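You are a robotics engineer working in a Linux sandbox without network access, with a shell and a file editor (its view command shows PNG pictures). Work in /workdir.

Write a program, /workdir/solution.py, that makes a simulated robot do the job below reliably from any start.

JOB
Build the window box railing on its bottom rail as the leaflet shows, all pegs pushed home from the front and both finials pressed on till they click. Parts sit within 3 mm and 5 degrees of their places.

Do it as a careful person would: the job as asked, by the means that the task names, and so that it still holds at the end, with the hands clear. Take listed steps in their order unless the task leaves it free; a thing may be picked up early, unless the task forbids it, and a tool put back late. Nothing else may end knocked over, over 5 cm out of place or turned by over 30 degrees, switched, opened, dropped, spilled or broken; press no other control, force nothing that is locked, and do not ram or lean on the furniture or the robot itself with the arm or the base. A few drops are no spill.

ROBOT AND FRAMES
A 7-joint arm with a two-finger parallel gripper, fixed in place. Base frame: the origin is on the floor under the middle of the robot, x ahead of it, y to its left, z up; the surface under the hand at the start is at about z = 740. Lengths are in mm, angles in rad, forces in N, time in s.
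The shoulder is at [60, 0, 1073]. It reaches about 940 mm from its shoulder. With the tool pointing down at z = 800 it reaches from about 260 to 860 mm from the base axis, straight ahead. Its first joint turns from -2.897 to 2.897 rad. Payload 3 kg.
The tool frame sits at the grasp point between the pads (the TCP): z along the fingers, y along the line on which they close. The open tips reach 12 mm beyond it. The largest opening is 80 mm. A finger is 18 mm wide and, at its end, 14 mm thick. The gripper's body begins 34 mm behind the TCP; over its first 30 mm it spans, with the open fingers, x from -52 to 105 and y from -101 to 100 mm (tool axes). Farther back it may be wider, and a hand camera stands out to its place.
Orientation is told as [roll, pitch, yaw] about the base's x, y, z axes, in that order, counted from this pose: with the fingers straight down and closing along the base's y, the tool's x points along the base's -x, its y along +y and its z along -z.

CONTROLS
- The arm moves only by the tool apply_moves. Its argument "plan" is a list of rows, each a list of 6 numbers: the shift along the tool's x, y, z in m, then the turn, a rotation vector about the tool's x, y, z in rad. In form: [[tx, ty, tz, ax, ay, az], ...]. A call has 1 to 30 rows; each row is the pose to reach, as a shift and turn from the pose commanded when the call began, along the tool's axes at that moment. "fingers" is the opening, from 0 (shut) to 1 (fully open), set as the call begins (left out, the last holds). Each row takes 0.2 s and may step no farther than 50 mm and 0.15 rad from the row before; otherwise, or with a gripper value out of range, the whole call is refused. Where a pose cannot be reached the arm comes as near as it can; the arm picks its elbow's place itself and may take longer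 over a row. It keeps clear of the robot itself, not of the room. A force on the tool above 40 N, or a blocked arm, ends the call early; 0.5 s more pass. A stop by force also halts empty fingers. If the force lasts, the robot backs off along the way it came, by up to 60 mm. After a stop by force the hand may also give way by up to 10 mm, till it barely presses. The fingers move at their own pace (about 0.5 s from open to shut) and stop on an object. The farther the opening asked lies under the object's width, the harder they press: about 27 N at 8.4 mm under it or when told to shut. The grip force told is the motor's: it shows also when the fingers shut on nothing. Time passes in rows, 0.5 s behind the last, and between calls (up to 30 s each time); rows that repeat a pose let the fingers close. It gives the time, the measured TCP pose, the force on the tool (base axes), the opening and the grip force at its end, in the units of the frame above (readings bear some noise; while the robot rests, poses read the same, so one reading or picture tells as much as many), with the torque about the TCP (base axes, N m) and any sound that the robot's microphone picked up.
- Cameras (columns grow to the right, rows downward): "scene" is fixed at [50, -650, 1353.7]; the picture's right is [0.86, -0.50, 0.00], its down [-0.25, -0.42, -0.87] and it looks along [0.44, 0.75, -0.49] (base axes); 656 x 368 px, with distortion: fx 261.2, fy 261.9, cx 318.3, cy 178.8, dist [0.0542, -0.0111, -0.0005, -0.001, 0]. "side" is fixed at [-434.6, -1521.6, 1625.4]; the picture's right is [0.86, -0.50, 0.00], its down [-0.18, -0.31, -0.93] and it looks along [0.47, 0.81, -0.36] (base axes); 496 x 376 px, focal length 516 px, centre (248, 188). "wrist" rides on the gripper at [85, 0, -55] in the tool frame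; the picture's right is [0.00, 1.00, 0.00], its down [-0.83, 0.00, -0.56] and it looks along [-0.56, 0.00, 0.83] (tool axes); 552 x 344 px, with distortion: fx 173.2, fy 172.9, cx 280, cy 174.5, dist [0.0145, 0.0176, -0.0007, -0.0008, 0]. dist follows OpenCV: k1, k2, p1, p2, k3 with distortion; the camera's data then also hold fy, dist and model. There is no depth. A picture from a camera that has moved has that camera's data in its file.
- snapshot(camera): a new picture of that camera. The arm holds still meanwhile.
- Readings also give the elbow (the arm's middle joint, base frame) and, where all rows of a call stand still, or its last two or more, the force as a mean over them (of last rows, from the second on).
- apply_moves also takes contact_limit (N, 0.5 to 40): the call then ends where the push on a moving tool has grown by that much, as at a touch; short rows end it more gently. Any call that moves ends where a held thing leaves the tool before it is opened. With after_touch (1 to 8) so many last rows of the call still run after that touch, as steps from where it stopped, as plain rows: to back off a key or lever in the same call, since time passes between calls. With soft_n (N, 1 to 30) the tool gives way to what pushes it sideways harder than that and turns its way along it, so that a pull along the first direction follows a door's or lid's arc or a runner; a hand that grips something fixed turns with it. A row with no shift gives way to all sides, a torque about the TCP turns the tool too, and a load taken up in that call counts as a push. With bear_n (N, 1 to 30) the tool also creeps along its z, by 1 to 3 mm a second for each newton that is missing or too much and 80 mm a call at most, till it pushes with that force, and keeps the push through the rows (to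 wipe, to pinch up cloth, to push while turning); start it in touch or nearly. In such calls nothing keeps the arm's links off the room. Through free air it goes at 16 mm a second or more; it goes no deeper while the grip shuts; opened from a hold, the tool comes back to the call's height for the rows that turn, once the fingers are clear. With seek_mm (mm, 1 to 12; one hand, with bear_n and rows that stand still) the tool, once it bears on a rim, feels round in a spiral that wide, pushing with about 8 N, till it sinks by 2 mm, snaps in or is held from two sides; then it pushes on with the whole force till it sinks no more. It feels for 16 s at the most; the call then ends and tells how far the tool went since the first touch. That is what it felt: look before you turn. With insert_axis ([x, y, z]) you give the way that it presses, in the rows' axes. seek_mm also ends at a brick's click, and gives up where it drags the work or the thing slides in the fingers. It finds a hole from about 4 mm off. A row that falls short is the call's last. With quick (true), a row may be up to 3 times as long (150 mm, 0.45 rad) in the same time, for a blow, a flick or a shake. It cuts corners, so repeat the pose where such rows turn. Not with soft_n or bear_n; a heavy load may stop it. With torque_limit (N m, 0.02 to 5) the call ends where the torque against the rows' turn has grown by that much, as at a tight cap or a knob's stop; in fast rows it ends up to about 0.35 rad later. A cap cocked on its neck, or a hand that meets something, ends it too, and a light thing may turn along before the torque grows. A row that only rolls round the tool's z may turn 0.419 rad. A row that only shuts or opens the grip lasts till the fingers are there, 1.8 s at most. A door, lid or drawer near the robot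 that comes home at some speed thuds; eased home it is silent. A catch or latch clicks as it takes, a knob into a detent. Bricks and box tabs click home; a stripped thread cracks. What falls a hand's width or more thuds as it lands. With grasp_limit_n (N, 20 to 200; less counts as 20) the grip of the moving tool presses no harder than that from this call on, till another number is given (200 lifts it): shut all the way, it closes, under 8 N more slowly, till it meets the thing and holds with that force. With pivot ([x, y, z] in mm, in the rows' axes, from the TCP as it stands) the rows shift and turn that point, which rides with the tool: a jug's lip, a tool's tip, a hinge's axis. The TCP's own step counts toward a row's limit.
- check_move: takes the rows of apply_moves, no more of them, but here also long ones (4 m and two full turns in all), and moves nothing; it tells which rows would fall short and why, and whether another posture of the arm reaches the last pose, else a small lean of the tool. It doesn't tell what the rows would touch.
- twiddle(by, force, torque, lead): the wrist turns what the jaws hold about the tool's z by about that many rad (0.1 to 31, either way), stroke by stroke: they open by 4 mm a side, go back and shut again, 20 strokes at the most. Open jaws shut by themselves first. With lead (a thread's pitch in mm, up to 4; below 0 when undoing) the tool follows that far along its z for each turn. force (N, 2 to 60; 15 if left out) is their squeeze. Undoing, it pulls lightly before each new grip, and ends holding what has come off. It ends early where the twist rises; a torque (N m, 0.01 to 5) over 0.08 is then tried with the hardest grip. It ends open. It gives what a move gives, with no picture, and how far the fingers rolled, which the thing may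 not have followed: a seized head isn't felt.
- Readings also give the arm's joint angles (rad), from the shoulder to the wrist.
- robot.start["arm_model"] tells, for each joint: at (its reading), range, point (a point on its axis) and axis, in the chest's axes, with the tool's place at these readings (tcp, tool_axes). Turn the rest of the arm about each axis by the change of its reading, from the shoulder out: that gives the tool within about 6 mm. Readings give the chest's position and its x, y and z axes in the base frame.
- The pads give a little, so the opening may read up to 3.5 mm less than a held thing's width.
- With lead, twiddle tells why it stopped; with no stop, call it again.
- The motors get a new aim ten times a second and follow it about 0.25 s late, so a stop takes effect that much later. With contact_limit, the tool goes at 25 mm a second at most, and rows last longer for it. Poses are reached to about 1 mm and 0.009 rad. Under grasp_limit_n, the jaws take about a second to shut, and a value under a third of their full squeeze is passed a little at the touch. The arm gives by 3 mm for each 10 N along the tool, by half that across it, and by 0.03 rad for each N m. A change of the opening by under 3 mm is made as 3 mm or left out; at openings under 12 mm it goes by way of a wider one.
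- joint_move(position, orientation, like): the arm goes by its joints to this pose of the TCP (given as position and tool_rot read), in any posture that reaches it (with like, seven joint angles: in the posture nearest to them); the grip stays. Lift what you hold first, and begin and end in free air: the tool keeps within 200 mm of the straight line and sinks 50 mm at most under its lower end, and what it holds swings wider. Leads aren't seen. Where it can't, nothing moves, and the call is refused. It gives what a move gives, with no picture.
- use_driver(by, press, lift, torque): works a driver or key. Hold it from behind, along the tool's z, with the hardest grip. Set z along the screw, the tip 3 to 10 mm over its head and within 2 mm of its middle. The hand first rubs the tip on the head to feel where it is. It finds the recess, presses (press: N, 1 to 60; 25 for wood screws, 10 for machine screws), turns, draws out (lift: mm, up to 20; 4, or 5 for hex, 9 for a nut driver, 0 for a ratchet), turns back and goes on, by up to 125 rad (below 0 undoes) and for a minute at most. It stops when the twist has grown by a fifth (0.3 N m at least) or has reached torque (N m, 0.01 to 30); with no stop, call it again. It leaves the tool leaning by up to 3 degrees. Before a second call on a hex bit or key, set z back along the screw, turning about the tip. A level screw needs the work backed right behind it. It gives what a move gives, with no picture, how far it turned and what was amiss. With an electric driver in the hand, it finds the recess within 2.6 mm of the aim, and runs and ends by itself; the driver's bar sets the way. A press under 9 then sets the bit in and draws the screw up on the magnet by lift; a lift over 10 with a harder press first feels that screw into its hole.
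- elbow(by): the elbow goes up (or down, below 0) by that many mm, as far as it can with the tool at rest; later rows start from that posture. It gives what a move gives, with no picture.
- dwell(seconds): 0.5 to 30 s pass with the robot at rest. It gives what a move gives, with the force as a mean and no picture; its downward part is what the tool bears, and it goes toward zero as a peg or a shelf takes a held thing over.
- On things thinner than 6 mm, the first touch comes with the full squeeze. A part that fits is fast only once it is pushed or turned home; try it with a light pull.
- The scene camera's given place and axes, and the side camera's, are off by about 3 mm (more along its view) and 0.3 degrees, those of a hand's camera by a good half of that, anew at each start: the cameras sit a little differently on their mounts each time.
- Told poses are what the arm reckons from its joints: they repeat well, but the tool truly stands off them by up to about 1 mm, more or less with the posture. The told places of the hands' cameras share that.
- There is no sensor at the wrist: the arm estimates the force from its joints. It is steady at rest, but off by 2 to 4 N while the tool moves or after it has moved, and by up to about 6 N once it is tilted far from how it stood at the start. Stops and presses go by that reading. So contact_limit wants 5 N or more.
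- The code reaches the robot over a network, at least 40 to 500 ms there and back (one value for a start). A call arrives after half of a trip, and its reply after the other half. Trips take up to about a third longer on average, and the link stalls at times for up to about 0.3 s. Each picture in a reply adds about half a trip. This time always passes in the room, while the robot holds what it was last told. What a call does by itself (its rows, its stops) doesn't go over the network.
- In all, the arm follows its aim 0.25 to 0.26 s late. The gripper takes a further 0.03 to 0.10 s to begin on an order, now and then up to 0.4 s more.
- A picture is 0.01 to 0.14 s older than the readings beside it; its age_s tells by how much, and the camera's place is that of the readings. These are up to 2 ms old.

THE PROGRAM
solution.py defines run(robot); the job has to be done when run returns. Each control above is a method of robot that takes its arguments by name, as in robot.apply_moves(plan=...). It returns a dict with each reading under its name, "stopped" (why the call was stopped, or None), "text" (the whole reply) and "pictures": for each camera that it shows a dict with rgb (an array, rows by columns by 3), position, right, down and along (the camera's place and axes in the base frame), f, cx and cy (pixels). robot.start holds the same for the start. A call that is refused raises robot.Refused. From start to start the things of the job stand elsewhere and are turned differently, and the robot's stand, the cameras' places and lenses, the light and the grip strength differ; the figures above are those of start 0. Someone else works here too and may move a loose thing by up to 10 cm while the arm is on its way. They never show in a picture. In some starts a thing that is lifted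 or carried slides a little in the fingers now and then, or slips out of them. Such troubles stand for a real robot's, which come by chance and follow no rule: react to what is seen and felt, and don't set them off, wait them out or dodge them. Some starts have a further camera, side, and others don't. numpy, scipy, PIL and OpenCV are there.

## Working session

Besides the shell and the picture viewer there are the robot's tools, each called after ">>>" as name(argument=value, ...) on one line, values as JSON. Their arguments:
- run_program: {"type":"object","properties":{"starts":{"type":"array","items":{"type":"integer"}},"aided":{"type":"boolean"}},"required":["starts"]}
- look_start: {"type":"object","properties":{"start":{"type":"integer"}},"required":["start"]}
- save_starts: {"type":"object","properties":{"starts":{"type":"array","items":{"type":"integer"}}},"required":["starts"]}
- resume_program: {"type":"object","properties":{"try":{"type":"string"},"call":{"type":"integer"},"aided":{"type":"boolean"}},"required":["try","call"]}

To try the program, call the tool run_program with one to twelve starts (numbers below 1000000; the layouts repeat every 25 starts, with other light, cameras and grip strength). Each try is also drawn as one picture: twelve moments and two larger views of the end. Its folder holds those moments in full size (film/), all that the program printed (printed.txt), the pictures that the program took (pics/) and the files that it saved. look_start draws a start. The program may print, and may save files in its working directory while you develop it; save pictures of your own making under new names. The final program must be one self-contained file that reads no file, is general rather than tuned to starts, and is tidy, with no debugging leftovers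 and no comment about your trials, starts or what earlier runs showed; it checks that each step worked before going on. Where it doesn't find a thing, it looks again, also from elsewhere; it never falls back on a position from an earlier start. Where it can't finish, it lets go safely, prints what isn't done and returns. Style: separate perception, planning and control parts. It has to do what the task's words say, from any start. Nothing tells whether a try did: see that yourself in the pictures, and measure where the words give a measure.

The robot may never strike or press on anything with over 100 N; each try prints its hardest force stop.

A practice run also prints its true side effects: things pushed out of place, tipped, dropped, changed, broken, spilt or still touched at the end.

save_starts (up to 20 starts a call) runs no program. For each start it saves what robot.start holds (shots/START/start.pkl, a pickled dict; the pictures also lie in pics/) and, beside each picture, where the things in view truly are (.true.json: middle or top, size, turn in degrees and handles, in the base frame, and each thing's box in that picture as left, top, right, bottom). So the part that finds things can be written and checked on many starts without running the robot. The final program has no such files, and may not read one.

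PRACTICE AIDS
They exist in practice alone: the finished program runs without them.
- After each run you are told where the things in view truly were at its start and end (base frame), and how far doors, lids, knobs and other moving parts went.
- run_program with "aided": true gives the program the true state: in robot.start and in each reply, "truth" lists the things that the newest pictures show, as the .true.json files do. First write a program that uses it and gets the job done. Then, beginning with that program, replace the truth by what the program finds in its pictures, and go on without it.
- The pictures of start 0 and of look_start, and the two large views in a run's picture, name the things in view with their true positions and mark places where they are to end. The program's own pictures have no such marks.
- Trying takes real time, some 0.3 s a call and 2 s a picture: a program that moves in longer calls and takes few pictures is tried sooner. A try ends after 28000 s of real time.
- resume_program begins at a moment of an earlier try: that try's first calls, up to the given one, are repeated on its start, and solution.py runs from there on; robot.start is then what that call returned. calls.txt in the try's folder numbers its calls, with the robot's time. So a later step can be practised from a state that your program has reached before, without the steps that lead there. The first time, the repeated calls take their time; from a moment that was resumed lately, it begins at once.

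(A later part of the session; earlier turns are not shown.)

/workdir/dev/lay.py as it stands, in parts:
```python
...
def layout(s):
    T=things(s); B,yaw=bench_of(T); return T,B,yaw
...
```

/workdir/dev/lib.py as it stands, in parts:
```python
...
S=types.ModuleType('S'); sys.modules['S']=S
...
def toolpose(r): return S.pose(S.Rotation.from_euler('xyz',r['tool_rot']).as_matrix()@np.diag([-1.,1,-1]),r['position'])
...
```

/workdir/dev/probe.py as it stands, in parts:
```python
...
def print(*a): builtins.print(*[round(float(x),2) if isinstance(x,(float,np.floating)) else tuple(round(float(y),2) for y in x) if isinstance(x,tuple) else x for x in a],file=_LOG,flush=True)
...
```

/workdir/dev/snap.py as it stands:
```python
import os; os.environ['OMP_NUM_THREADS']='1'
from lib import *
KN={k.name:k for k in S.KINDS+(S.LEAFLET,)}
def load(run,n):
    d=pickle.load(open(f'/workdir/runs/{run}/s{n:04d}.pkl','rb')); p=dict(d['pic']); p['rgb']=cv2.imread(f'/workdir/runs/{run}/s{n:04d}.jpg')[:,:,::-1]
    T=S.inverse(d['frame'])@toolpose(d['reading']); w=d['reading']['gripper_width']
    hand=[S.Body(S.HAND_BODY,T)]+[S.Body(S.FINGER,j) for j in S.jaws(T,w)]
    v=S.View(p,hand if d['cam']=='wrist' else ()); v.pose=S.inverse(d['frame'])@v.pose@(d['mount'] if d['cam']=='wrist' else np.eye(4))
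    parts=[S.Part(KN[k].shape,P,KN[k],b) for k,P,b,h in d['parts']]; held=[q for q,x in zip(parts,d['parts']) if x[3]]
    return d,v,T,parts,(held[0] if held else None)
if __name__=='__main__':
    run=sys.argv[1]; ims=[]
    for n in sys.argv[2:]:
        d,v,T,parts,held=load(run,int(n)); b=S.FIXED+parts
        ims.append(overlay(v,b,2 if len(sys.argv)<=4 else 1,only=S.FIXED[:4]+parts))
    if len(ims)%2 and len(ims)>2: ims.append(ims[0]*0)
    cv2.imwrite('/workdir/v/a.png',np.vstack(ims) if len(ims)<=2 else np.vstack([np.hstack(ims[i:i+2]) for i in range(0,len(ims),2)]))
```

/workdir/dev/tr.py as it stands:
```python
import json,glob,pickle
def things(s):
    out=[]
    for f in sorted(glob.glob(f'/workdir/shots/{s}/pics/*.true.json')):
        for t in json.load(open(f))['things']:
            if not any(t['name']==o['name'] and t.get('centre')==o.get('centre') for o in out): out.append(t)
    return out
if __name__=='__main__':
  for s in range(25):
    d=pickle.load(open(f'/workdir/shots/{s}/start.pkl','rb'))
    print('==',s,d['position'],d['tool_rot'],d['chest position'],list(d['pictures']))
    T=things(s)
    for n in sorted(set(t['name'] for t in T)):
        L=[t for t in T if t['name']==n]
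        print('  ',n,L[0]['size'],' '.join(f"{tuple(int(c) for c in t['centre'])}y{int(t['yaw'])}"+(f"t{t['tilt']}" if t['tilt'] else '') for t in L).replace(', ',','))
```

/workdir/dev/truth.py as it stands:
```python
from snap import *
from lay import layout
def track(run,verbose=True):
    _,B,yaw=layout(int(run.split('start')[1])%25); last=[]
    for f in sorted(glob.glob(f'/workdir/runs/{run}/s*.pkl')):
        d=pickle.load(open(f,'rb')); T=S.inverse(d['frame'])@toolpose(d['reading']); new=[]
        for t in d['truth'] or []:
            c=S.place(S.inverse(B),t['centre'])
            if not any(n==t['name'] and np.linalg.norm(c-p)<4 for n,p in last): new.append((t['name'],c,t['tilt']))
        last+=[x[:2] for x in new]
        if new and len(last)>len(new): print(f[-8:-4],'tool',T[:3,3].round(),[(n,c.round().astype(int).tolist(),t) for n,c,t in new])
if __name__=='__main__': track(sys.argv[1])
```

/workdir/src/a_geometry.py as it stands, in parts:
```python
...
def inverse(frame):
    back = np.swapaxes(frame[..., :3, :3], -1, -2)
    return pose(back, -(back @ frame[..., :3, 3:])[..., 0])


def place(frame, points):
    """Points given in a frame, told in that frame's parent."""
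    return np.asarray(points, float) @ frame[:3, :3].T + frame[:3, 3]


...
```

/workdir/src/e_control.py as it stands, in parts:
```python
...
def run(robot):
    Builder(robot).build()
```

```bash
cd /workdir; cat > dev/held.py <<'E'
from snap import *
from lay import layout
def rows(run):
    _,B,yaw=layout(int(run.split('start')[1])%25)
    for f in sorted(glob.glob(f'/workdir/runs/{run}/s*.pkl')):
        d=pickle.load(open(f,'rb')); h=[x for x in d['parts'] if x[3]]
        if not h or not d['truth']: continue
        T=toolpose(d['reading']); P=d['frame']@h[0][1]
        c=[t for t in d['truth'] if h[0][0] in t['name']]
        if not c: continue
        t=min(c,key=lambda t:np.linalg.norm(np.array(t['centre'])-P[:3,3]))
        yield int(f[-8:-4]),h[0][0],S.place(S.inverse(T),t['centre']),S.place(S.inverse(T),P[:3,3]),t['tilt'],np.degrees(np.arccos(P[2,2])),np.degrees(np.arccos(-T[2,2]))
if __name__=='__main__':
    lo,hi=(int(sys.argv[2]),int(sys.argv[3])) if len(sys.argv)>2 else (0,1e9)
    for n,k,tr,be,tt,bt,toolt in rows(sys.argv[1]):
        if lo<=n<=hi: print(n,k,'true in tool',tr.round(1),'believed(before)',be.round(1),'tilt',tt,round(bt,1),'tool',round(toolt))
E
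cd dev; python held.py 009_start10 230 290; python held.py 009_start6 280 360; python snap.py 009_start10 237 244
```

```text
237 heart board true in tool [-21.8   0.2  61. ] believed(before) [-23.   -0.   62.1] tilt 0 0.4 tool 20
244 heart board true in tool [-23.    0.5  60.7] believed(before) [-24.2  -0.5  64.4] tilt 3 0.1 tool 16
249 heart board true in tool [-4.4 -0.4 44.5] believed(before) [-45.6  -0.4  71. ] tilt 34 0.6 tool 40
253 heart board true in tool [ 0.8 -0.5 43.6] believed(before) [-40.6  -0.2  76.6] tilt 43 0.9 tool 43
257 heart board true in tool [-8.1 -0.  44.7] believed(before) [-36.4  -0.2  68.9] tilt 22 2.1 tool 29
264 heart board true in tool [-7.8  0.  45. ] believed(before) [-14.8   0.5  70.1] tilt 4 0.2 tool 12
266 heart board true in tool [-7.5 -0.5 44.7] believed(before) [-16.6  -0.2  72.2] tilt 0 0.1 tool 8
296 heart board true in tool [-0.6  0.5 65.1] believed(before) [-0.1  0.  66.2] tilt 0 0.3 tool 0
302 heart board true in tool [-0.4  0.3 65.2] believed(before) [ 0.8 -0.7 66.2] tilt 1 0.1 tool 1
318 heart board true in tool [-22.6  -0.2  61.2] believed(before) [-22.5   0.   62. ] tilt 0 0.3 tool 20
324 heart board true in tool [-23.1  -0.2  61.2] believed(before) [-21.6  -0.5  62.7] tilt 1 0.2 tool 19
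329 heart board true in tool [-22.3  -0.1  60.9] believed(before) [-20.4  -0.7  63. ] tilt 3 0.2 tool 18
334 heart board true in tool [-22.7  -0.2  61. ] believed(before) [-19.7  -0.9  63. ] tilt 3 0.1 tool 17
339 heart board true in tool [-23.1  -0.1  61.2] believed(before) [-18.8  -1.   62.9] tilt 4 0.1 tool 16
345 heart board true in tool [-22.6  -0.4  61.1] believed(before) [-18.   -1.   63.1] tilt 5 0.1 tool 15
351 heart board true in tool [-22.    0.2  60.8] believed(before) [-18.3  -1.   63.1] tilt 4 0.2 tool 15
356 heart board true in tool [-22.5   0.2  60.7] believed(before) [-17.2  -0.8  62.8] tilt 6 0.2 tool 14
```

View /workdir/v/a.png

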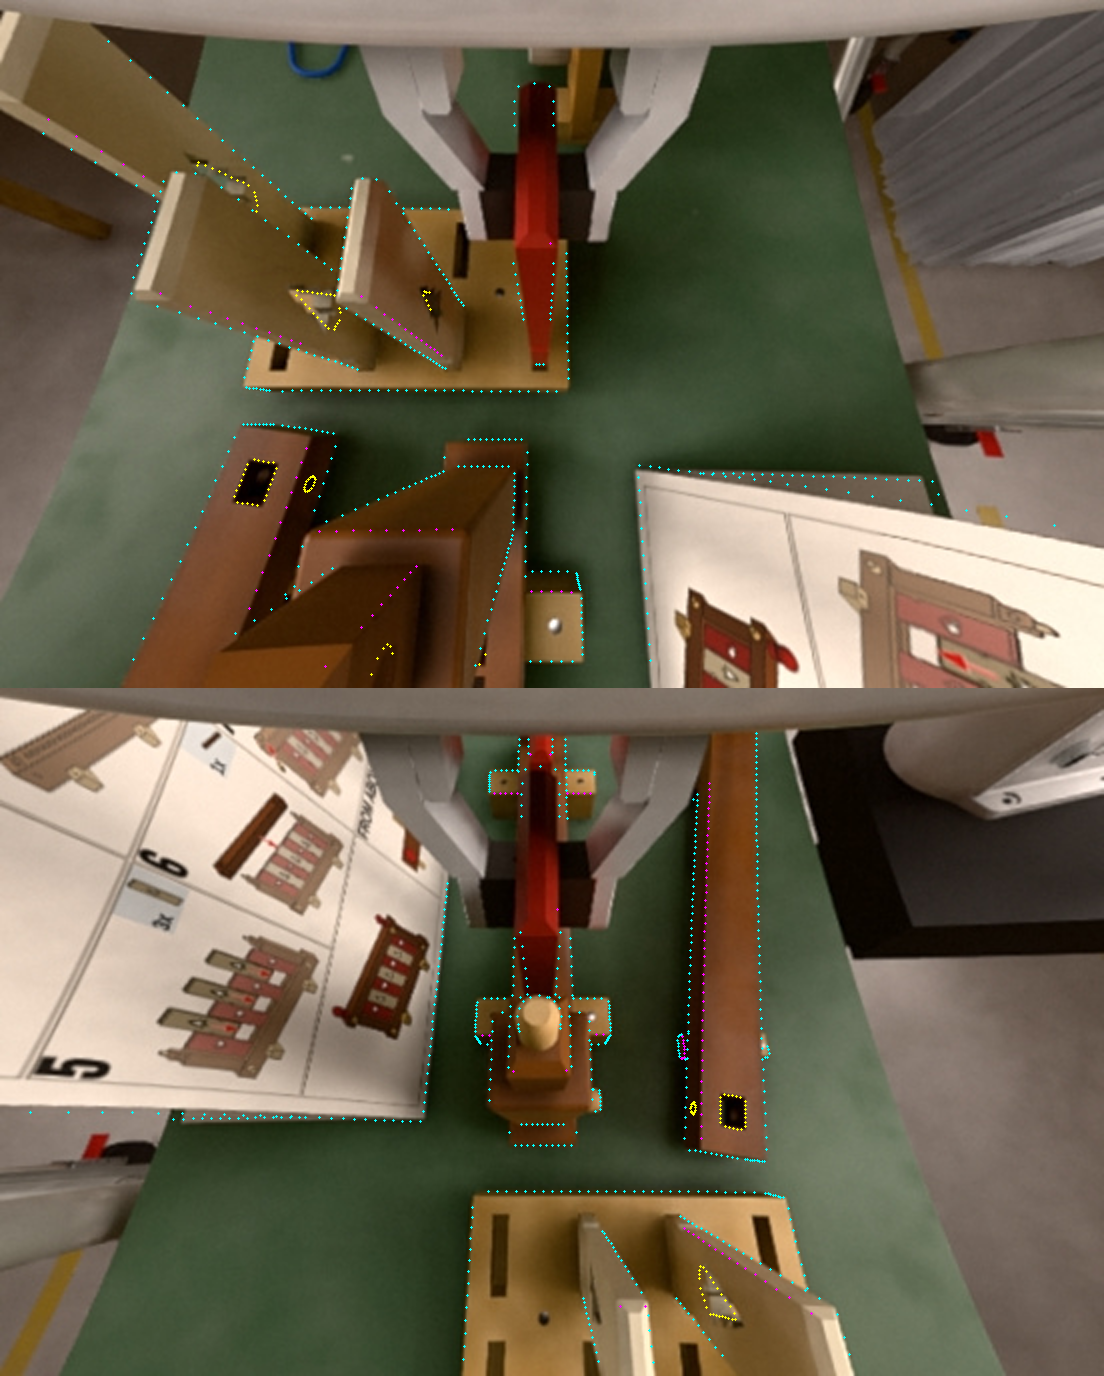

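```bash
cd /workdir; awk '/transfer heart board \[-89.88/{f=1} f' runs/009_start6/log.txt | head -42 | sed "s/{'stops so far.*//" | cut -c1-150; cd dev;  python held.py 009_start6 660 760; python held.py 009_start10 500 720 | head -30
```

```text
transfer heart board [-89.88  369.574  83.902] [  0.  51. 118.] 0.5
  # 308 apply 554.2 {'plan': 1, 'fingers': 0.3} [ -0.1 -51.7 231.3] F [1. 1. 0.] w 25.0   
  # 309 apply 555.6 {'plan': 2} [ -0.4 -51.8 263.7] F [-0.  0.  1.] w 25.0   
  # 310 joint 557.3 {} [-79.5 168.2 263.8] F [1. 1. 0.] w 25.0 0.04  
  # 311 joint 559.7 {} [-157.8  386.7  264.4] F [1. 1. 0.] w 25.0 0.05  
  # 312 apply 561.7 {'plan': 5} [-89.6 386.5 197.5] F [0. 1. 1.] w 25.0   
  # 313 snap
confirm [ 0.098 -0.008  0.476  0.004  0.005  0.014] (1.0, 0.96, 1042.0)
  # 314 apply 563.7 {'plan': 2} [-89.4 378.2 174.7] F [ 0. -0.  2.] w 25.0   
  # 315 apply 566.4 {'plan': 9, 'contact_limit': 8.0} [-89.5 369.5 150.1] F [0. 2. 0.] w 25.0   
  # 316 apply 567.6 {'plan': 1, 'fingers': 0.0} [-89.6 369.6 150.3] F [0. 2. 0.] w 10.1   
  # 317 apply 569.5 {'plan': 5} [-89.4 369.3 184.5] F [-0.  1. -0.] w 10.1   
  # 318 snap
grip [-1.04  -0.198 -0.012  0.005  0.031 -0.001] (0.91, 0.52, 2300.0)
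  # 319 apply 572.8 {'plan': 6} [-88.7 368.2 343.9] F [ 0.  2. -0.] w 10.1   
  # 320 joint 575.2 {} [-145.5  262.8  345.5] F [-0.  2.  0.] w 10.1 0.01  
  # 321 joint 576.7 {} [-116.   156.6  346.4] F [0. 1. 0.] w 10.1 0.0  
  # 322 joint 578.3 {} [  0.   49.7 348.9] F [0. 0. 1.] w 10.1 0.02  
  # 323 apply 580.4 {'plan': 6} [ -0.4  50.3 220.5] F [0. 2. 1.] w 10.1   
  # 324 snap
grip [ 0.035 -0.165 -0.015  0.002  0.018 -0.001] (0.99, 0.74, 2301.0)
  # 325 apply 582.2 {'plan': 1} [ -0.4  50.3 220.7] F [0. 1. 0.] w 10.1   
  # 326 apply 584.7 {'plan': 14, 'contact_limit': 8.0} [  0.3  50.5 205. ] F [0. 0. 1.] w 10.1  stopped in row 8:  
  # 327 apply 586.2 {'plan': 9, 'contact_limit': 8.0} [  0.3  50.3 205. ] F [0. 0. 2.] w 10.1  stopped in row 3:  
put (0.0, 0.0) 20.8
  # 328 apply 587.5 {'plan': 2} [ -0.5  50.7 219.9] F [1. 1. 1.] w 10.1   
  # 329 snap
grip [-0.132 -0.133 -0.288  0.002  0.014 -0.001] (0.99, 0.65, 2331.0)
  # 330 apply 589.6 {'plan': 1} [ -0.4  50.8 219.6] F [0. 0. 0.] w 10.1   
  # 331 apply 592.1 {'plan': 13, 'contact_limit': 8.0} [  0.3  50.3 204.8] F [ 0. -1.  1.] w 10.1  stopped in row 8:  
  # 332 apply 593.6 {'plan': 8, 'contact_limit': 8.0} [ -0.2  50.1 204.8] F [-1.  1.  1.] w 10.1  stopped in row 3:  
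put (0.0, 0.0) 20.8
  # 333 apply 594.9 {'plan': 2} [ -1.3  50.4 220.1] F [ 0.  1. -1.] w 10.1   
  # 334 snap
grip [-0.075 -0.111 -0.397 -0.     0.014 -0.001] (0.99, 0.72, 2354.0)
  # 335 apply 596.6 {'plan': 1} [ -0.8  48.6 219.6] F [-0. -0.  0.] w 10.1   
  # 336 apply 599.1 {'plan': 13, 'contact_limit': 8.0} [ -0.4  48.2 204.3] F [1. 1. 2.] w 10.1  stopped in row 8:  
  # 337 apply 600.5 {'plan': 8, 'contact_limit': 8.0} [ -0.7  48.4 204.3] F [ 2. -0.  0.] w 10.1  stopped in row 3:  
put (1.0, 0.0) 20.7
  # 338 apply 601.9 {'plan': 2} [ -1.4  48.  219.3] F [ 1.  1. -0.] w 10.1   
  # 339 snap
grip [ 0.056 -0.093 -0.024 -0.002  0.013  0.001] (1.0, 0.84, 2367.0)
684 fir board true in tool [-21.9  -0.2  61.5] believed(before) [-22.4   0.   62.4] tilt 0 1.4 tool 21
691 fir board true in tool [-21.5  -0.2  61.6] believed(before) [-26.1  -0.2  66.7] tilt 4 0.2 tool 17
698 fir board true in tool [-21.9  -0.1  61.2] believed(before) [-25.7  -0.2  66.7] tilt 4 0.0 tool 17
705 fir board true in tool [-21.6  -0.5  61.3] believed(before) [-25.9  -0.2  66.3] tilt 5 0.1 tool 17
712 fir board true in tool [-22.2  -0.7  60.4] believed(before) [-25.4  -0.2  66.6] tilt 5 0.1 tool 17
720 fir board true in tool [-20.8   0.1  61.3] believed(before) [-25.6  -0.3  65.8] tilt 4 0.2 tool 17
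726 fir board true in tool [-35.    0.3  54.6] believed(before) [-34.8  -0.3  52.2] tilt 3 0.1 tool 37
733 fir board true in tool [-37.9  -0.2  52.1] believed(before) [-47.2  -0.3  57.3] tilt 2 0.1 tool 40
740 fir board true in tool [-39.8  -0.4  51.3] believed(before) [-46.9  -0.3  57.4] tilt 1 0.2 tool 40
747 fir board true in tool [-42.5  -0.3  49.7] believed(before) [-50.4  -0.3  50.8] tilt 2 0.1 tool 43
754 fir board true in tool [-43.3   0.4  48.8] believed(before) [-49.7  -0.2  51.8] tilt 1 0.1 tool 43
507 heart board true in tool [ 6.6  0.5 48. ] believed(before) [ 5.8 -0.7 52.7] tilt 6 0.1 tool 37
515 heart board true in tool [ 6.8  0.8 47.7] believed(before) [ 6.1 -0.4 52.5] tilt 6 0.2 tool 37
521 heart board true in tool [ 7.  -0.4 47.7] believed(before) [ 6.5 -0.3 52.2] tilt 6 0.2 tool 37
529 heart board true in tool [ 6.7  0.5 47.1] believed(before) [ 6.8 -0.6 52.2] tilt 6 0.0 tool 38
537 heart board true in tool [ 7.4 -0.4 46.7] believed(before) [ 7.7 -0.7 51.9] tilt 6 0.1 tool 39
543 heart board true in tool [ 7.1  0.3 46.6] believed(before) [ 7.9 -0.9 51.3] tilt 6 0.1 tool 39
551 heart board true in tool [ 8.4 -0.4 46.7] believed(before) [ 8.6 -0.7 51.2] tilt 6 0.1 tool 39
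559 heart board true in tool [ 9.   0.  46.5] believed(before) [ 9.  -0.7 51. ] tilt 7 0.2 tool 39
567 heart board true in tool [ 9.6 -0.6 45.7] believed(before) [ 9.6 -0.5 50.6] tilt 8 0.2 tool 40
573 heart board true in tool [ 9.4 -0.2 44.7] believed(before) [10.  -0.9 50.6] tilt 7 0.2 tool 41
579 heart board true in tool [ 9.4 -0.4 44.9] believed(before) [10.7 -0.5 50.3] tilt 7 0.1 tool 41
587 heart board true in tool [10.3 -0.  44.6] believed(before) [12.1 -0.7 50.1] tilt 6 0.1 tool 42
645 heart board true in tool [ 1.4  0.1 64.1] believed(before) [-0.5  0.  66.2] tilt 0 0.6 tool 1
652 heart board true in tool [ 1.   0.9 64.9] believed(before) [ 0.4 -0.2 65.7] tilt 0 0.0 tool 1
670 fir board true in tool [-10.9   0.1  64.5] believed(before) [-11.3  -0.   64.6] tilt 0 0.7 tool 10
675 fir board true in tool [-10.6  -0.2  64.1] believed(before) [-13.3  -0.4  68.2] tilt 4 0.1 tool 5
679 fir board true in tool [ 0.6 -0.2 43.4] believed(before) [-18.8  -0.5  63.5] tilt 20 1.0 tool 19
683 fir board true in tool [ 1.3  0.1 43.7] believed(before) [-10.8  -0.7  63.5] tilt 14 0.2 tool 14
```

```bash
cd /workdir; sed -n '1,/^class Backdrop/p' src/c_perception.py | sed -n '1,330p'
```

```text
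# ======================================================================================
# PERCEPTION
# ======================================================================================

# How each material looks under neutral light: its tint (red less green, green less blue) at some
# levels of brightness, the spread of that tint, and the mean and spread of its brightness.
COLOURS = {
    OTHER: ({0: (3, 2), 255: (1, 2)}, (13, 14), (110, 70)),
    GREEN: ({0: (-8, 9), 25: (-17, 15), 55: (-22, 15), 120: (-27, 13)}, (4.5, 4.5), (60, 32)),
    BROWN: ({0: (10, 0), 24: (25, 20), 55: (39, 33), 110: (41, 19)}, (6, 8), (52, 27)),
    TAN: ({10: (13, 12), 35: (16, 33), 80: (22, 39), 200: (29, 50)}, (5, 6.5), (105, 52)),
    RED: ({0: (18, 0), 38: (77, 10), 60: (104, 10), 110: (116, 1)}, (15, 6), (50, 32)),
    CREAM: ({40: (8, 17), 220: (6, 22)}, (4, 4), (135, 58)),
    BLACK: ({0: (0, 0), 40: (-2, -4)}, (4.5, 5), (10, 15)),
    PAPER: ({0: (4, 4), 220: (0, 3)}, (4.5, 4.5), (180, 60)),
}
MOST_GAIN = 3.0
EDGE_NOISE = 0.6
EDGE_WORTH = 20.0


def colour_mixtures():
    """The share of each pure colour in the look of each material: shade, holes and print."""
    shares = 0.9 * np.eye(HAND + 1, len(COLOURS))
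    shares[:, [OTHER, BLACK]] += 0.06, 0.04
    shares[PAPER, [PAPER, BROWN, TAN, RED]] = 0.65, 0.12, 0.08, 0.05
    shares[OTHER, [OTHER, PAPER, TAN, BROWN]] = 0.55, 0.2, 0.1, 0.05
    return shares


def colour_cast(rgb):
    """The tint that a camera gives to white and grey things."""
    pixels = np.asarray(rgb, np.float32).reshape(-1, 3)
    tints = -np.diff(pixels)
    pale = (abs(pixels[:, 1] - 180) < 60) & (abs(tints) < 26).all(1)
    return np.median(tints[pale], 0) if pale.any() else np.zeros(2)


def material_likelihoods(rgb, tint):
    """For each material, how well it accounts for each pixel's colour (log likelihood)."""
    pixels = rgb.reshape(-1, 3)
    brightness = pixels.mean(1)
    tints = -np.diff(pixels).T - np.outer(tint, np.minimum(brightness / 100, 1))
    pure = []
    for knots, spreads, (mean, spread) in map(COLOURS.get, sorted(COLOURS)):
        errors = [(seen - np.interp(brightness, list(knots), levels)) / width
                  for seen, levels, width in zip(tints, zip(*knots.values()), spreads)]
        pure.append(np.exp(-0.5 * np.square(errors + [(brightness - mean) / spread]).sum(0)) / (np.prod(spreads) * spread))
    return np.log(colour_mixtures() @ np.array(pure) + 1e-8).astype(np.float32)


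@dataclass(eq=False)
class Body:
    """A shape at a pose."""
    shape: Shape
    pose: np.ndarray


@dataclass(eq=False)
class Part(Body):
    """A part of the kit, where it is believed to be."""
    kind: Kind
    built: bool = False


FIXED = [Body(shape, np.eye(4)) for shape in FIXTURES]


@lru_cache
def pixel_rays(size, focal, centre, distortion):
    """The ray through each pixel of a camera, in its own axes and scaled to a depth of one."""
    pixels = np.stack(np.meshgrid(*map(np.arange, size)), -1).reshape(-1, 1, 2)
    flat = cv2.undistortPointsIter((pixels - np.array(centre)) / focal, np.eye(3), np.array(distortion),
                                   None, None, (3, 30, 1e-6))
    return np.c_[flat[:, 0], np.ones(len(flat))]


class View:
    """One picture with its camera; hand lists the bodies of the gripper that hide a part of it."""

    def __init__(self, picture, hand=(), tint=None):
        self.rgb = np.asarray(picture["rgb"], np.float32)
        self.size = self.rgb.shape[1::-1]
        self.focal = picture["f"], picture.get("fy", picture["f"])
        self.centre = picture["cx"] - 0.5, picture["cy"] - 0.5
        self.distortion = tuple(map(float, picture.get("dist", np.zeros(5))))
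        axes = np.array([picture["right"], picture["down"], picture["along"]]).T
        self.pose = pose(Rotation.from_matrix(axes).as_matrix(), picture["position"])
        self.hand = list(hand)
        self.likelihood = material_likelihoods(self.rgb, colour_cast(self.rgb) if tint is None else tint)

    @property
    def eye(self):
        return self.pose[:3, 3]

    def reframe(self, frame):
        """Tell the camera's place in another frame, given that frame's pose in the present one."""
        for item in [self] + self.hand:
            item.pose = inverse(frame) @ item.pose

    def project(self, points):
        """Pixels and depths of points."""
        local = (points - self.eye) @ self.pose[:3, :3]
        depth = local[..., 2]
        x, y = (np.clip(local[..., k] / np.maximum(depth, 1e-3), -4, 4) for k in (0, 1))
        k1, k2, p1, p2, k3 = self.distortion
        r2 = np.minimum(x * x + y * y, 4.5)
        gain = 1 + r2 * (k1 + r2 * (k2 + r2 * k3)) + 2 * (p1 * y + p2 * x)
        return np.stack([x * gain + p2 * r2, y * gain + p1 * r2], -1) * self.focal + self.centre, depth

    def rays(self, numbers=slice(None)):
        """The rays through the pixels with these numbers."""
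        return pixel_rays(self.size, self.focal, self.centre, self.distortion)[numbers] @ self.pose[:3, :3].T

    def holds(self, pixels, border=0):
        x, y = pixels[..., 0], pixels[..., 1]
        return (x >= border) & (y >= border) & (x <= self.size[0] - 1 - border) & (y <= self.size[1] - 1 - border)

    def pixels_round(self, body):
        """The numbers of the pixels in a box that holds all of the body's picture."""
        pixels, depth = self.project(place(body.pose, body.shape.bounds.points))
        if depth.max() < 20:
            return np.zeros(0, int)
        pixels = pixels[depth >= 20]
        low = np.clip(pixels.min(0) - 12, 0, self.size).astype(int)
        high = np.clip(pixels.max(0) + 12, 0, self.size).astype(int)
        return (np.arange(low[1], high[1])[:, None] * self.size[0] + np.arange(low[0], high[0])).ravel()

    def gain(self, numbers, material, instead_of):
        """How much better one material accounts for these pixels than another."""
        gain = self.likelihood[material, numbers] - self.likelihood[instead_of, numbers]
        return np.clip(gain, -MOST_GAIN, MOST_GAIN)


def cast(bodies, eye, rays):
    """What each ray meets first: its depth, its material and the number of its body."""
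    depth = np.full(len(rays), np.inf)
    material, number = np.full(len(rays), OTHER), np.full(len(rays), -1)
    for k, body in enumerate(bodies):
        axes = body.pose[:3, :3]
        reach, stuff = body.shape.hit((eye - body.pose[:3, 3]) @ axes, rays @ axes)
        nearer = reach < depth
        depth[nearer], material[nearer], number[nearer] = reach[nearer], stuff[nearer], k
    return depth, material, number


def visible_edges(view, body, bodies):
    """The edge samples of a body that the view shows, with what lies on either side."""
    points, tangents, outward, kind, material = body.shape.edges(place(inverse(body.pose), view.eye))
    points = place(body.pose, points)
    tangents, outward = tangents @ body.pose[:3, :3].T, outward @ body.pose[:3, :3].T
    pixels, depth = view.project(points)
    across = unit(cross(points - view.eye, tangents))
    across *= np.sign((across * outward).sum(1))[:, None]
    along = view.project(points + 0.1 * tangents)[0] - pixels
    normals = unit(along[:, ::-1] * [1, -1])
    normals *= np.sign((normals * (view.project(points + 0.1 * across)[0] - pixels)).sum(1))[:, None]
    keep = np.flatnonzero((depth > 20) & view.holds(pixels, 6)
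                          & (np.linalg.norm(along, axis=1) * depth > 0.03 * view.focal[0]))
    rays = (points[keep] - view.eye) / depth[keep, None]
    step = across[keep] * 2.2 / view.focal[0]
    scene = [body] + [other for other in bodies if other is not body] + view.hand
    reach, stuff, number = (a.reshape(3, -1) for a in cast(scene, view.eye, np.vstack([rays - step, rays, rays + step])))
    hidden = (reach[1] < depth[keep] - 2.5) | ((number > 0) & (reach < depth[keep] - 8)).any(0) | (stuff == HAND).any(0)
    hidden |= (kind[keep] != RIM) & (reach[2] < depth[keep] - 8)
    keep, beyond = keep[~hidden], stuff[2][~hidden]
    return dict(index=keep, points=points[keep], pixels=pixels[keep], normals=normals[keep], kind=kind[keep],
                material=material[keep], beyond=beyond, depth=depth[keep])


def find_edges(view, edges, reach):
    """For each edge sample, how many pixels outward the picture shows it, and how surely."""
    steps = np.arange(-reach - 3, reach + 3.1, 0.5)
    normals = edges["normals"][:, None]
    line = edges["pixels"][:, None] + steps[:, None] * normals
    sideways = normals[..., ::-1] * [1, -1]
    colour = sum(cv2.remap(view.rgb, (line + k * sideways).astype(np.float32), None, cv2.INTER_CUBIC,
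                           borderMode=cv2.BORDER_REPLICATE) for k in (-0.8, 0, 0.8)) / 3
    slope = ndimage.gaussian_filter1d(colour, 1.2, axis=1, order=1) * 2
    strength = np.linalg.norm(slope, axis=2)
    strength[edges["kind"] == RIM] *= slope[edges["kind"] == RIM].sum(2) < 0
    peak = (strength >= np.roll(strength, 1, 1)) & (strength > np.roll(strength, -1, 1)) & (abs(steps) <= reach)
    best = (peak * strength * np.exp(-(steps / reach) ** 2)).argmax(1)
    rows = np.arange(len(best))
    before, top, after = (strength[rows, best + k] for k in (-1, 0, 1))
    offset = steps[best] + 0.25 * (after - before) / np.maximum(2 * top - before - after, 1e-6)
    return offset, peak[rows, best] * np.clip((top - 2.5) / 10, 0, 1)


def edge_equations(view, body, bodies, reach):
    """Weighted linear equations for the twist of a body, in its own frame, that fits its edges.

    Also gives the share of its edge samples that already lie on an edge of the picture.
    """
    edges = visible_edges(view, body, bodies)
    if not len(edges["points"]):
        return np.zeros((0, 6)), np.zeros(0), np.zeros(0)
    offset, sure = find_edges(view, edges, reach)
    points, axes = edges["points"], body.pose[:3, :3]
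    slope = np.stack([((view.project(points + 0.1 * axis)[0] - edges["pixels"]) * edges["normals"]).sum(1) / 0.1
                      for axis in axes.T], 1)
    rows = np.c_[slope, cross(place(inverse(body.pose), points), slope)]
    weight = np.sqrt(sure / (1 + (offset / (0.3 * reach)) ** 2)) / EDGE_NOISE
    return rows * weight[:, None], offset * weight, sure * np.exp(-(offset / (0.6 * reach)) ** 2)


def twist_map(frame):
    """The matrix that tells a twist given in a frame as a twist in that frame's parent."""
    axes = frame[:3, :3]
    return np.block([[axes, cross(frame[:3, 3], axes.T).T], [np.zeros((3, 3)), axes]])


def fit(body, views, bodies, spread=(8.0, 8.0, 8.0, 0.2, 0.2, 0.2), frame=None, reaches=(4, 3, 2, 2, 1.5)):
    """Move a body onto its edges in the views, and tell how well each edge sample then matches.

    spread is the doubt about its pose beforehand, as a twist in the given frame (or its own).
    """
    first = body.pose
    prior = twist_map(np.eye(4) if frame is None else inverse(frame) @ first) / np.array(spread)[:, None]
    for reach in reaches:
        rows, offsets, match = map(np.concatenate, zip(*(edge_equations(view, body, bodies, reach) for view in views)))
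        offsets = np.r_[offsets, -prior @ to_twist(inverse(first) @ body.pose)]
        body.pose = body.pose @ from_twist(np.linalg.lstsq(np.vstack([rows, prior]), offsets, rcond=None)[0])
    return match


def shown_pixels(view, body, bodies):
    """The numbers of the pixels that show a body, with its material and what lies behind it there."""
    numbers = view.pixels_round(body)
    depth, material, _ = cast([body], view.eye, view.rays(numbers))
    numbers, depth, material = (a[np.isfinite(depth)] for a in (numbers, depth, material))
    behind, backdrop, _ = cast([other for other in bodies if other is not body] + view.hand, view.eye, view.rays(numbers))
    shown = (depth < behind) & (backdrop != HAND)
    return numbers[shown], material[shown], backdrop[shown]


def support(body, views, bodies, most=MOST_GAIN):
    """How much better the views' colours are accounted for with the body than without it."""
    return sum(np.minimum(view.gain(*shown_pixels(view, body, bodies)), most).sum() for view in views)


class Backdrop:
```

```bash
cd /workdir/dev; cat > slides.py <<'E'
from held import *
import re
for run in sys.argv[1:]:
    L={int(m.group(1)):l for l in open(f'/workdir/runs/{run}/log.txt') if (m:=re.match(r'  # (\d+)',l))}
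    prev=None; cnt=0
    for r in rows(run):
        cnt+=1
        if prev and prev[1]==r[1]:
            mid=[L.get(k,'') for k in range(prev[0],r[0])]
            if not any('fingers' in l for l in mid) and not any('stopped' in l or 'contact' in l for l in mid) and np.linalg.norm(r[2]-prev[2])>1.6:
                print(run,prev[0],r[0],r[1],prev[2].round(1),r[2].round(1),'tilt',prev[4],r[4],'tool',round(prev[6]),round(r[6]))
        if (not prev or any('fingers' in L.get(k,'') for k in range(prev[0],r[0]))) and np.linalg.norm(r[2]-r[3])>2.2:
            print(run,'first',r[0],r[1],r[3].round(1),r[2].round(1),'tilt',r[4],round(r[5]))
        prev=r
    print(run,cnt,'held pictures', sum('left the tool' in l for l in L.values()),'slips')
E
python slides.py 009_start1 009_start3 009_start6 009_start10; cd ..;  grep -v '^  #' runs/009_start1/log.txt | grep -v '^grip\|^confirm\|^final\|^press ' | cut -c1-130 | awk '/^put/{printf "%s%s%s ", $2,$3,$4; next} {print}' | awk '/transfer top/{f=1} f || /SETB/' | head -40
```

```text
009_start1 45 50 post [-23.1   0.8  13.1] [-24.5  -0.7  13. ] tilt 64 0 tool 5 60
009_start1 first 246 heart board [ 0.2  0.  66.1] [-1.2  1.  64.6] tilt 0 1
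009_start1 314 318 heart board [-21.1  -0.5  61.7] [-21.1  -1.9  62.3] tilt 0 0 tool 19 19
009_start1 322 328 heart board [-8.1 -1.4 51.8] [-9.4 -0.9 50.9] tilt 26 25 tool 34 33
009_start1 328 332 heart board [-9.4 -0.9 50.9] [-11.5  -0.7  50.2] tilt 25 16 tool 33 27
009_start1 56 held pictures 1 slips
009_start3 first 99 peg [20.7  0.  11.6] [21.9 -0.9  9.9] tilt 2 1
009_start3 first 254 heart board [ 0.8  0.  65.6] [ 0.5  0.1 63. ] tilt 0 0
009_start3 344 348 fir board [-22.1   0.8  59.8] [-22.   -0.2  61.3] tilt 0 0 tool 20 20
009_start3 first 365 top rail [ 0.4 -0.   0.9] [ 1.5  0.1 -1.1] tilt 0 1
009_start3 first 494 finial [0.7 0.  7.2] [1.5 0.  4.8] tilt 0 0
009_start3 36 held pictures 0 slips
009_start6 first 590 heart board [-22.6   0.   61.5] [-21.2   0.7  59.7] tilt 0 0
009_start6 590 594 heart board [-21.2   0.7  59.7] [-20.7  -0.2  61.1] tilt 0 0 tool 20 20
009_start6 85 held pictures 2 slips
009_start10 first 171 heart board [ 0.1 -0.  66.5] [ 1.9 -0.1 65. ] tilt 0 1
009_start10 first 214 heart board [ 0.3 -0.  65.8] [ 1.4  0.1 63.6] tilt 0 0
009_start10 253 257 heart board [ 0.8 -0.5 43.6] [-8.1 -0.  44.7] tilt 43 22 tool 43 29
009_start10 first 317 heart board [10.8 -0.  65.4] [-5.4 -0.8 53.6] tilt 17 1
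009_start10 first 645 heart board [-0.5  0.  66.2] [ 1.4  0.1 64.1] tilt 0 1
009_start10 first 735 fir board [-11.6  -0.   65.2] [-16.5   0.5  50.8] tilt 24 1
009_start10 749 751 fir board [-12.7   0.5  35.4] [-13.4  -0.9  34.9] tilt 27 23 tool 3 1
009_start10 first 835 fir board [-0.1  0.  65.8] [-3.4 -0.1 57.1] tilt 14 6
009_start10 first 1133 fir board [-23.2   0.   62.1] [-28.4  -0.1  53.5] tilt 9 2
009_start10 1139 1146 fir board [-28.6  -0.6  53.6] [-29.8  -0.1  52.1] tilt 6 2 tool 20 17
009_start10 142 held pictures 0 slips
SETBACK the arm was stopped: stopped in row 11: the held thing left the tool; the commanded pose is now the measured one
SETBACK the arm was stopped: stopped in row 7: the force on the tool passed its limit at 41 N (the readings are from after the sto
transfer top rail [-155.234    0.277   26.656] [  0.   0. 200.] 0.2
(0.0,0.0)0.8 placed [-0.292 -0.603  0.318 -0.001  0.003  0.001]
transfer peg [ -62.49  -353.429   20.641] [ -9.5 200.  200. ] 0.7
(0.0,0.0)0.4 placed [-0.706 -0.204 -0.779 -0.    -0.022  0.018]
pressed (-1.23, 0.39, 0.01)
SETBACK no peg can be brought in
UPDATE [('fini', [-225, -233, 24]), ('fini', [-191, -357, 24]), ('peg', [-43, 255, 8]), ('leaf', [189, 16, 0])] missing []
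SETBACK no peg can be brought in
UPDATE [('fini', [-225, -233, 24]), ('fini', [-191, -357, 24]), ('peg', [-43, 255, 8]), ('leaf', [219, 12, 0])] missing []
SETBACK no peg can be brought in
UPDATE [('fini', [-225, -233, 24]), ('fini', [-192, -357, 24]), ('peg', [-43, 255, 8]), ('leaf', [217, 8, 0])] missing []
SETBACK no peg can be brought in
UPDATE [('fini', [-225, -233, 24]), ('fini', [-192, -357, 24]), ('peg', [-43, 255, 8]), ('leaf', [220, 10, 0])] missing []
SETBACK no peg can be brought in
UPDATE [('fini', [-225, -233, 24]), ('fini', [-191, -357, 24]), ('peg', [-43, 255, 8]), ('leaf', [204, 16, 0])] missing []
SETBACK no peg can be brought in
UPDATE [('fini', [-225, -233, 24]), ('fini', [-191, -357, 24]), ('peg', [-43, 255, 8]), ('leaf', [210, 18, 0])] missing []
SETBACK no peg can be brought in
UPDATE [('fini', [-225, -233, 24]), ('fini', [-191, -357, 24]), ('peg', [-43, 256, 8]), ('leaf', [217, 14, 0])] missing []
SETBACK no peg can be brought in
UPDATE [('fini', [-225, -233, 24]), ('fini', [-191, -357, 24]), ('peg', [-43, 255, 8]), ('leaf', [241, 18, 0])] missing []
SETBACK no peg can be brought in
UPDATE [('fini', [-225, -233, 24]), ('fini', [-192, -357, 24]), ('peg', [-43, 255, 8]), ('leaf', [212, 16, 0])] missing []
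SETBACK no peg can be brought in
UPDATE [('fini', [-225, -233, 24]), ('fini', [-191, -357, 24]), ('peg', [-43, 255, 8]), ('leaf', [189, 16, 0])] missing []
SETBACK no peg can be brought in
UPDATE [('fini', [-225, -233, 24]), ('fini', [-191, -357, 23]), ('peg', [-43, 255, 7]), ('leaf', [222, 5, 0])] missing []
SETBACK no peg can be brought in
UPDATE [('fini', [-225, -233, 24]), ('fini', [-191, -357, 24]), ('peg', [-43, 255, 8]), ('leaf', [196, 17, 0])] missing []
SETBACK no peg can be brought in
UPDATE [('fini', [-225, -233, 24]), ('fini', [-191, -357, 24]), ('peg', [-43, 255, 8]), ('leaf', [188, 16, 0])] missing []
SETBACK no peg can be brought in
UPDATE [('fini', [-225, -233, 24]), ('fini', [-191, -357, 24]), ('peg', [-43, 255, 8]), ('leaf', [220, 18, 0])] missing []
Traceback (most recent call last):
  File "solution.py", line 2077, in run
    try: MAIN(b)
         ~~~~^^^
  File "solution.py", line 2080, in MAIN
```

```bash
cd /workdir; grep -v '^  #' runs/009_start1/log.txt | grep -v '^final' | cut -c1-130 | head -64 | grep -v '^press '; cd dev; python truth.py 009_start1 | cut -c1-160 | head -40
```

```text
bench 0.81 [304.297 565.093 739.418   0.001  -0.001   0.785] [-0.426 -0.882 -0.633 -0.003  0.    -0.003]
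UPDATE [('leaf', [191, 16, 0]), ('hear', [-150, 300, 84]), ('fir ', [-150, 370, 84]), ('fir ', [-90, 300, 84]), ('hear', [-90, 370
transfer post [-114.981  -94.688   52.251] [  0.  200.  129.5] 0.9
confirm [-0.215 -0.229 -0.472 -0.002 -0.001  0.012] (0.87, 0.79, 4549.0)
grip [ 1.135 -0.152 -0.193 -0.001  0.008 -0.005] (0.85, 0.78, 6943.0)
grip [-0.921 -0.172 -0.734 -0.003 -0.    -0.003] (0.95, 0.77, 7026.0)
put (0.0, 0.0) 1.4
placed [ 0.078  0.363  0.667  0.002 -0.    -0.004]
transfer post [ 175.696 -318.206   16.872] [   0.  -200.   129.5] 2.4
confirm [ 0.538  0.151  0.206  0.001  0.002 -0.027] (0.96, 0.89, 8839.0)
grip [-0.24   0.114  0.317 -0.001  0.009  0.003] (0.9, 0.83, 14598.0)
grip [-0.306  0.066 -0.203  0.001  0.004 -0.002] (0.87, 0.78, 14460.0)
put (0.0, 0.0) 33.8
grip [-0.102  0.012  0.194  0.    -0.003 -0.001] (0.87, 0.82, 14536.0)
put (0.0, 0.0) 33.8
grip [-0.312  0.141 -0.187 -0.     0.003  0.002] (0.87, 0.82, 14391.0)
put (1.0, 0.0) 0.7
placed [ 1.956 -0.593  0.383 -0.004 -0.027  0.028]
transfer peg [ -62.554 -281.258   20.832] [ -9.5 200.   45. ] 1.9
confirm [ 0.422 -0.034 -0.129  0.002 -0.002  0.002] (1.0, 0.95, 1034.0)
grip [ 0.277  0.016  0.361 -0.     0.01   0.   ] (0.86, 0.78, 1947.0)
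SETBACK the arm was stopped: stopped in row 11: the held thing left the tool; the commanded pose is now the measured one
UPDATE [('hear', [-150, 300, 84]), ('fir ', [-150, 370, 84]), ('fir ', [-90, 300, 84]), ('hear', [-90, 370, 84]), ('fir ', [-30, 3
transfer peg [ -62.682 -389.525   20.09 ] [ -9.5 200.   45. ] 2.4
confirm [-0.501 -0.087  1.335 -0.003  0.012  0.014] (1.0, 0.95, 581.0)
grip [ 0.211 -0.007  0.272  0.    -0.004  0.   ] (0.85, 0.67, 821.0)
grip [ 0.112  0.006 -0.038 -0.    -0.027 -0.001] (1.0, 0.76, 844.0)
put (0.0, 0.0) 0.1
placed [ 0.499 -0.589 -0.488  0.002 -0.029  0.018]
pressed (0.3, 0.38, 0.01)
transfer peg [ -62.598 -317.344   20.797] [  -9.5 -200.    45. ] 1.8
confirm [-0.162 -0.242  0.441 -0.001  0.014  0.008] (1.0, 0.93, 550.0)
grip [-0.177  0.025 -0.315 -0.    -0.    -0.001] (0.78, 0.79, 735.0)
grip [-1.915 -0.004  3.64   0.    -0.059 -0.   ] (0.88, 0.74, 754.0)
grip [-3.189 -0.053  1.658  0.001  0.053  0.002] (1.0, 0.75, 693.0)
grip [ 0.503 -0.024  0.577  0.    -0.008  0.001] (0.95, 0.76, 702.0)
put (0.0, 0.0) 0.4
placed [ 0.809 -0.978  1.206  0.     0.017  0.009]
pressed (-0.35, 0.95, 0.01)
transfer heart board [-150.34   299.928   84.224] [   0. -153.  118.] 0.5
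confirm [ 0.887 -0.183 -0.748 -0.014 -0.002 -0.022] (1.0, 0.96, 1305.0)
grip [-0.193  0.24  -0.109 -0.003 -0.004  0.002] (0.84, 0.92, 2554.0)
grip [ 0.002  0.089 -0.11   0.    -0.001  0.   ] (0.95, 0.72, 1499.0)
put (0.0, 0.0) -0.4
placed [ 0.138 -0.087  0.224 -0.001  0.003  0.002]
transfer heart board [-90.084 370.21   83.889] [  0. -51. 118.] 0.5
confirm [ 0.403  0.103 -0.039 -0.003  0.     0.014] (1.0, 0.94, 1080.0)
grip [-0.038  0.235  0.133 -0.004 -0.001  0.003] (0.77, 0.87, 2292.0)
grip [ 0.076 -0.006 -0.482  0.003  0.004 -0.001] (1.0, 0.88, 2572.0)
put (0.0, 0.0) 0.3
placed [ 0.056 -0.796  0.663 -0.003  0.     0.007]
transfer heart board [-29.845 370.39   83.551] [  0.  51. 118.] 0.5
confirm [-0.049  0.501 -0.359 -0.018  0.007  0.012] (0.94, 0.91, 935.0)
grip [-0.154  0.067 -0.339 -0.    -0.004  0.001] (0.67, 0.9, 2234.0)
grip [ 0.142  0.11  -0.683 -0.001  0.007  0.001] (0.8, 0.92, 2815.0)
put (0.0, 0.0) -0.1
0045 tool [-140.  -97.  104.] [('railing post', [-116, -95, 92], 64)]
0050 tool [  0. 200. 203.] [('railing post', [-1, 198, 175], 0)]
0056 tool [  1. 158. 179.] [('railing post', [0, 200, 129], 0)]
0070 tool [ 177. -331.   63.] [('railing post', [176, -318, 56], 90)]
0077 tool [  -7. -200.  189.] [('railing post', [-2, -200, 175], 1)]
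0093 tool [ -54. -200.  136.] [('railing post', [0, -199, 129], 0)]
0107 tool [ -85. -280.   65.] [('peg', [-62, -281, 59], 0)]
0121 tool [-154.  310.  295.] [('peg', [-43, 255, 7], 107)]
0163 tool [ -90. -392.   70.] [('peg', [-63, -390, 61], 2)]
0168 tool [-85. 196.  52.] [('peg', [-58, 199, 45], 7)]
0173 tool [-70. 171.  94.] [('peg', [-31, 199, 44], 7)]
0191 tool [-69. 180.  91.] [('peg', [-10, 199, 44], 15)]
0204 tool [ -90. -317.   67.] [('peg', [-63, -318, 59], 0)]
0208 tool [ -85. -200.   50.] [('peg', [-58, -200, 42], 9)]
0212 tool [ -92. -200.   54.] [('peg', [-65, -201, 46], 9)]
0217 tool [ -82. -200.  102.] [('peg', [-39, -201, 43], 16)]
0234 tool [ -66. -211.   98.] [('peg', [-10, -200, 44], 15)]
0246 tool [-150.  300.  183.] [('heart board', [-151, 300, 118], 0)]
0251 tool [   1. -153.  220.] [('heart board', [0, -153, 154], 0)]
0256 tool [   0. -153.  232.] [('heart board', [0, -153, 118], 0)]
0267 tool [-90. 370. 184.] [('heart board', [-91, 370, 118], 0)]
0272 tool [  1. -51. 220.] [('heart board', [0, -51, 155], 0)]
0277 tool [  0. -51. 230.] [('heart board', [0, -51, 118], 0)]
0289 tool [-30. 371. 183.] [('heart board', [-31, 371, 118], 0)]
0295 tool [  0.  52. 220.] [('heart board', [-1, 51, 155], 0)]
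0300 tool [ -0.  42. 230.] [('heart board', [0, 52, 118], 0)]
0314 tool [ 30. 301. 184.] [('heart board', [29, 300, 118], 0)]
0318 tool [  1. 153. 220.] [('heart board', [-1, 153, 154], 0)]
0322 tool [  6. 127. 326.] [('heart board', [4, 148, 278], 26)]
0328 tool [-149.  283.  195.] [('fir board', [-149, 377, 86], 6), ('heart board', [-150, 302, 147], 25)]
0332 tool [-149.  299.  196.] [('heart board', [-150, 310, 145], 16)]
0334 tool [-150.  301.  188.] [('heart board', [-150, 309, 137], 12)]
0336 tool [-149.  301.  181.] [('heart board', [-150, 308, 129], 11)]
0339 tool [-150.  301.  171.] [('heart board', [-151, 307, 120], 10)]
0389 tool [-147.  304.  165.] [('heart board', [-148, 308, 114], 9)]
0395 tool [-152.  299.  165.] [('heart board', [-153, 303, 114], 9)]
0401 tool [-152.  304.  163.] [('heart board', [-152, 307, 112], 6)]
0406 tool [-147.  298.  164.] [('heart board', [-148, 300, 113], 6)]
0428 tool [-152.  296.  164.] [('heart board', [-152, 297, 114], 5)]
0502 tool [  0. 145. 230.] [('heart board', [0, 153, 118], 0)]
```

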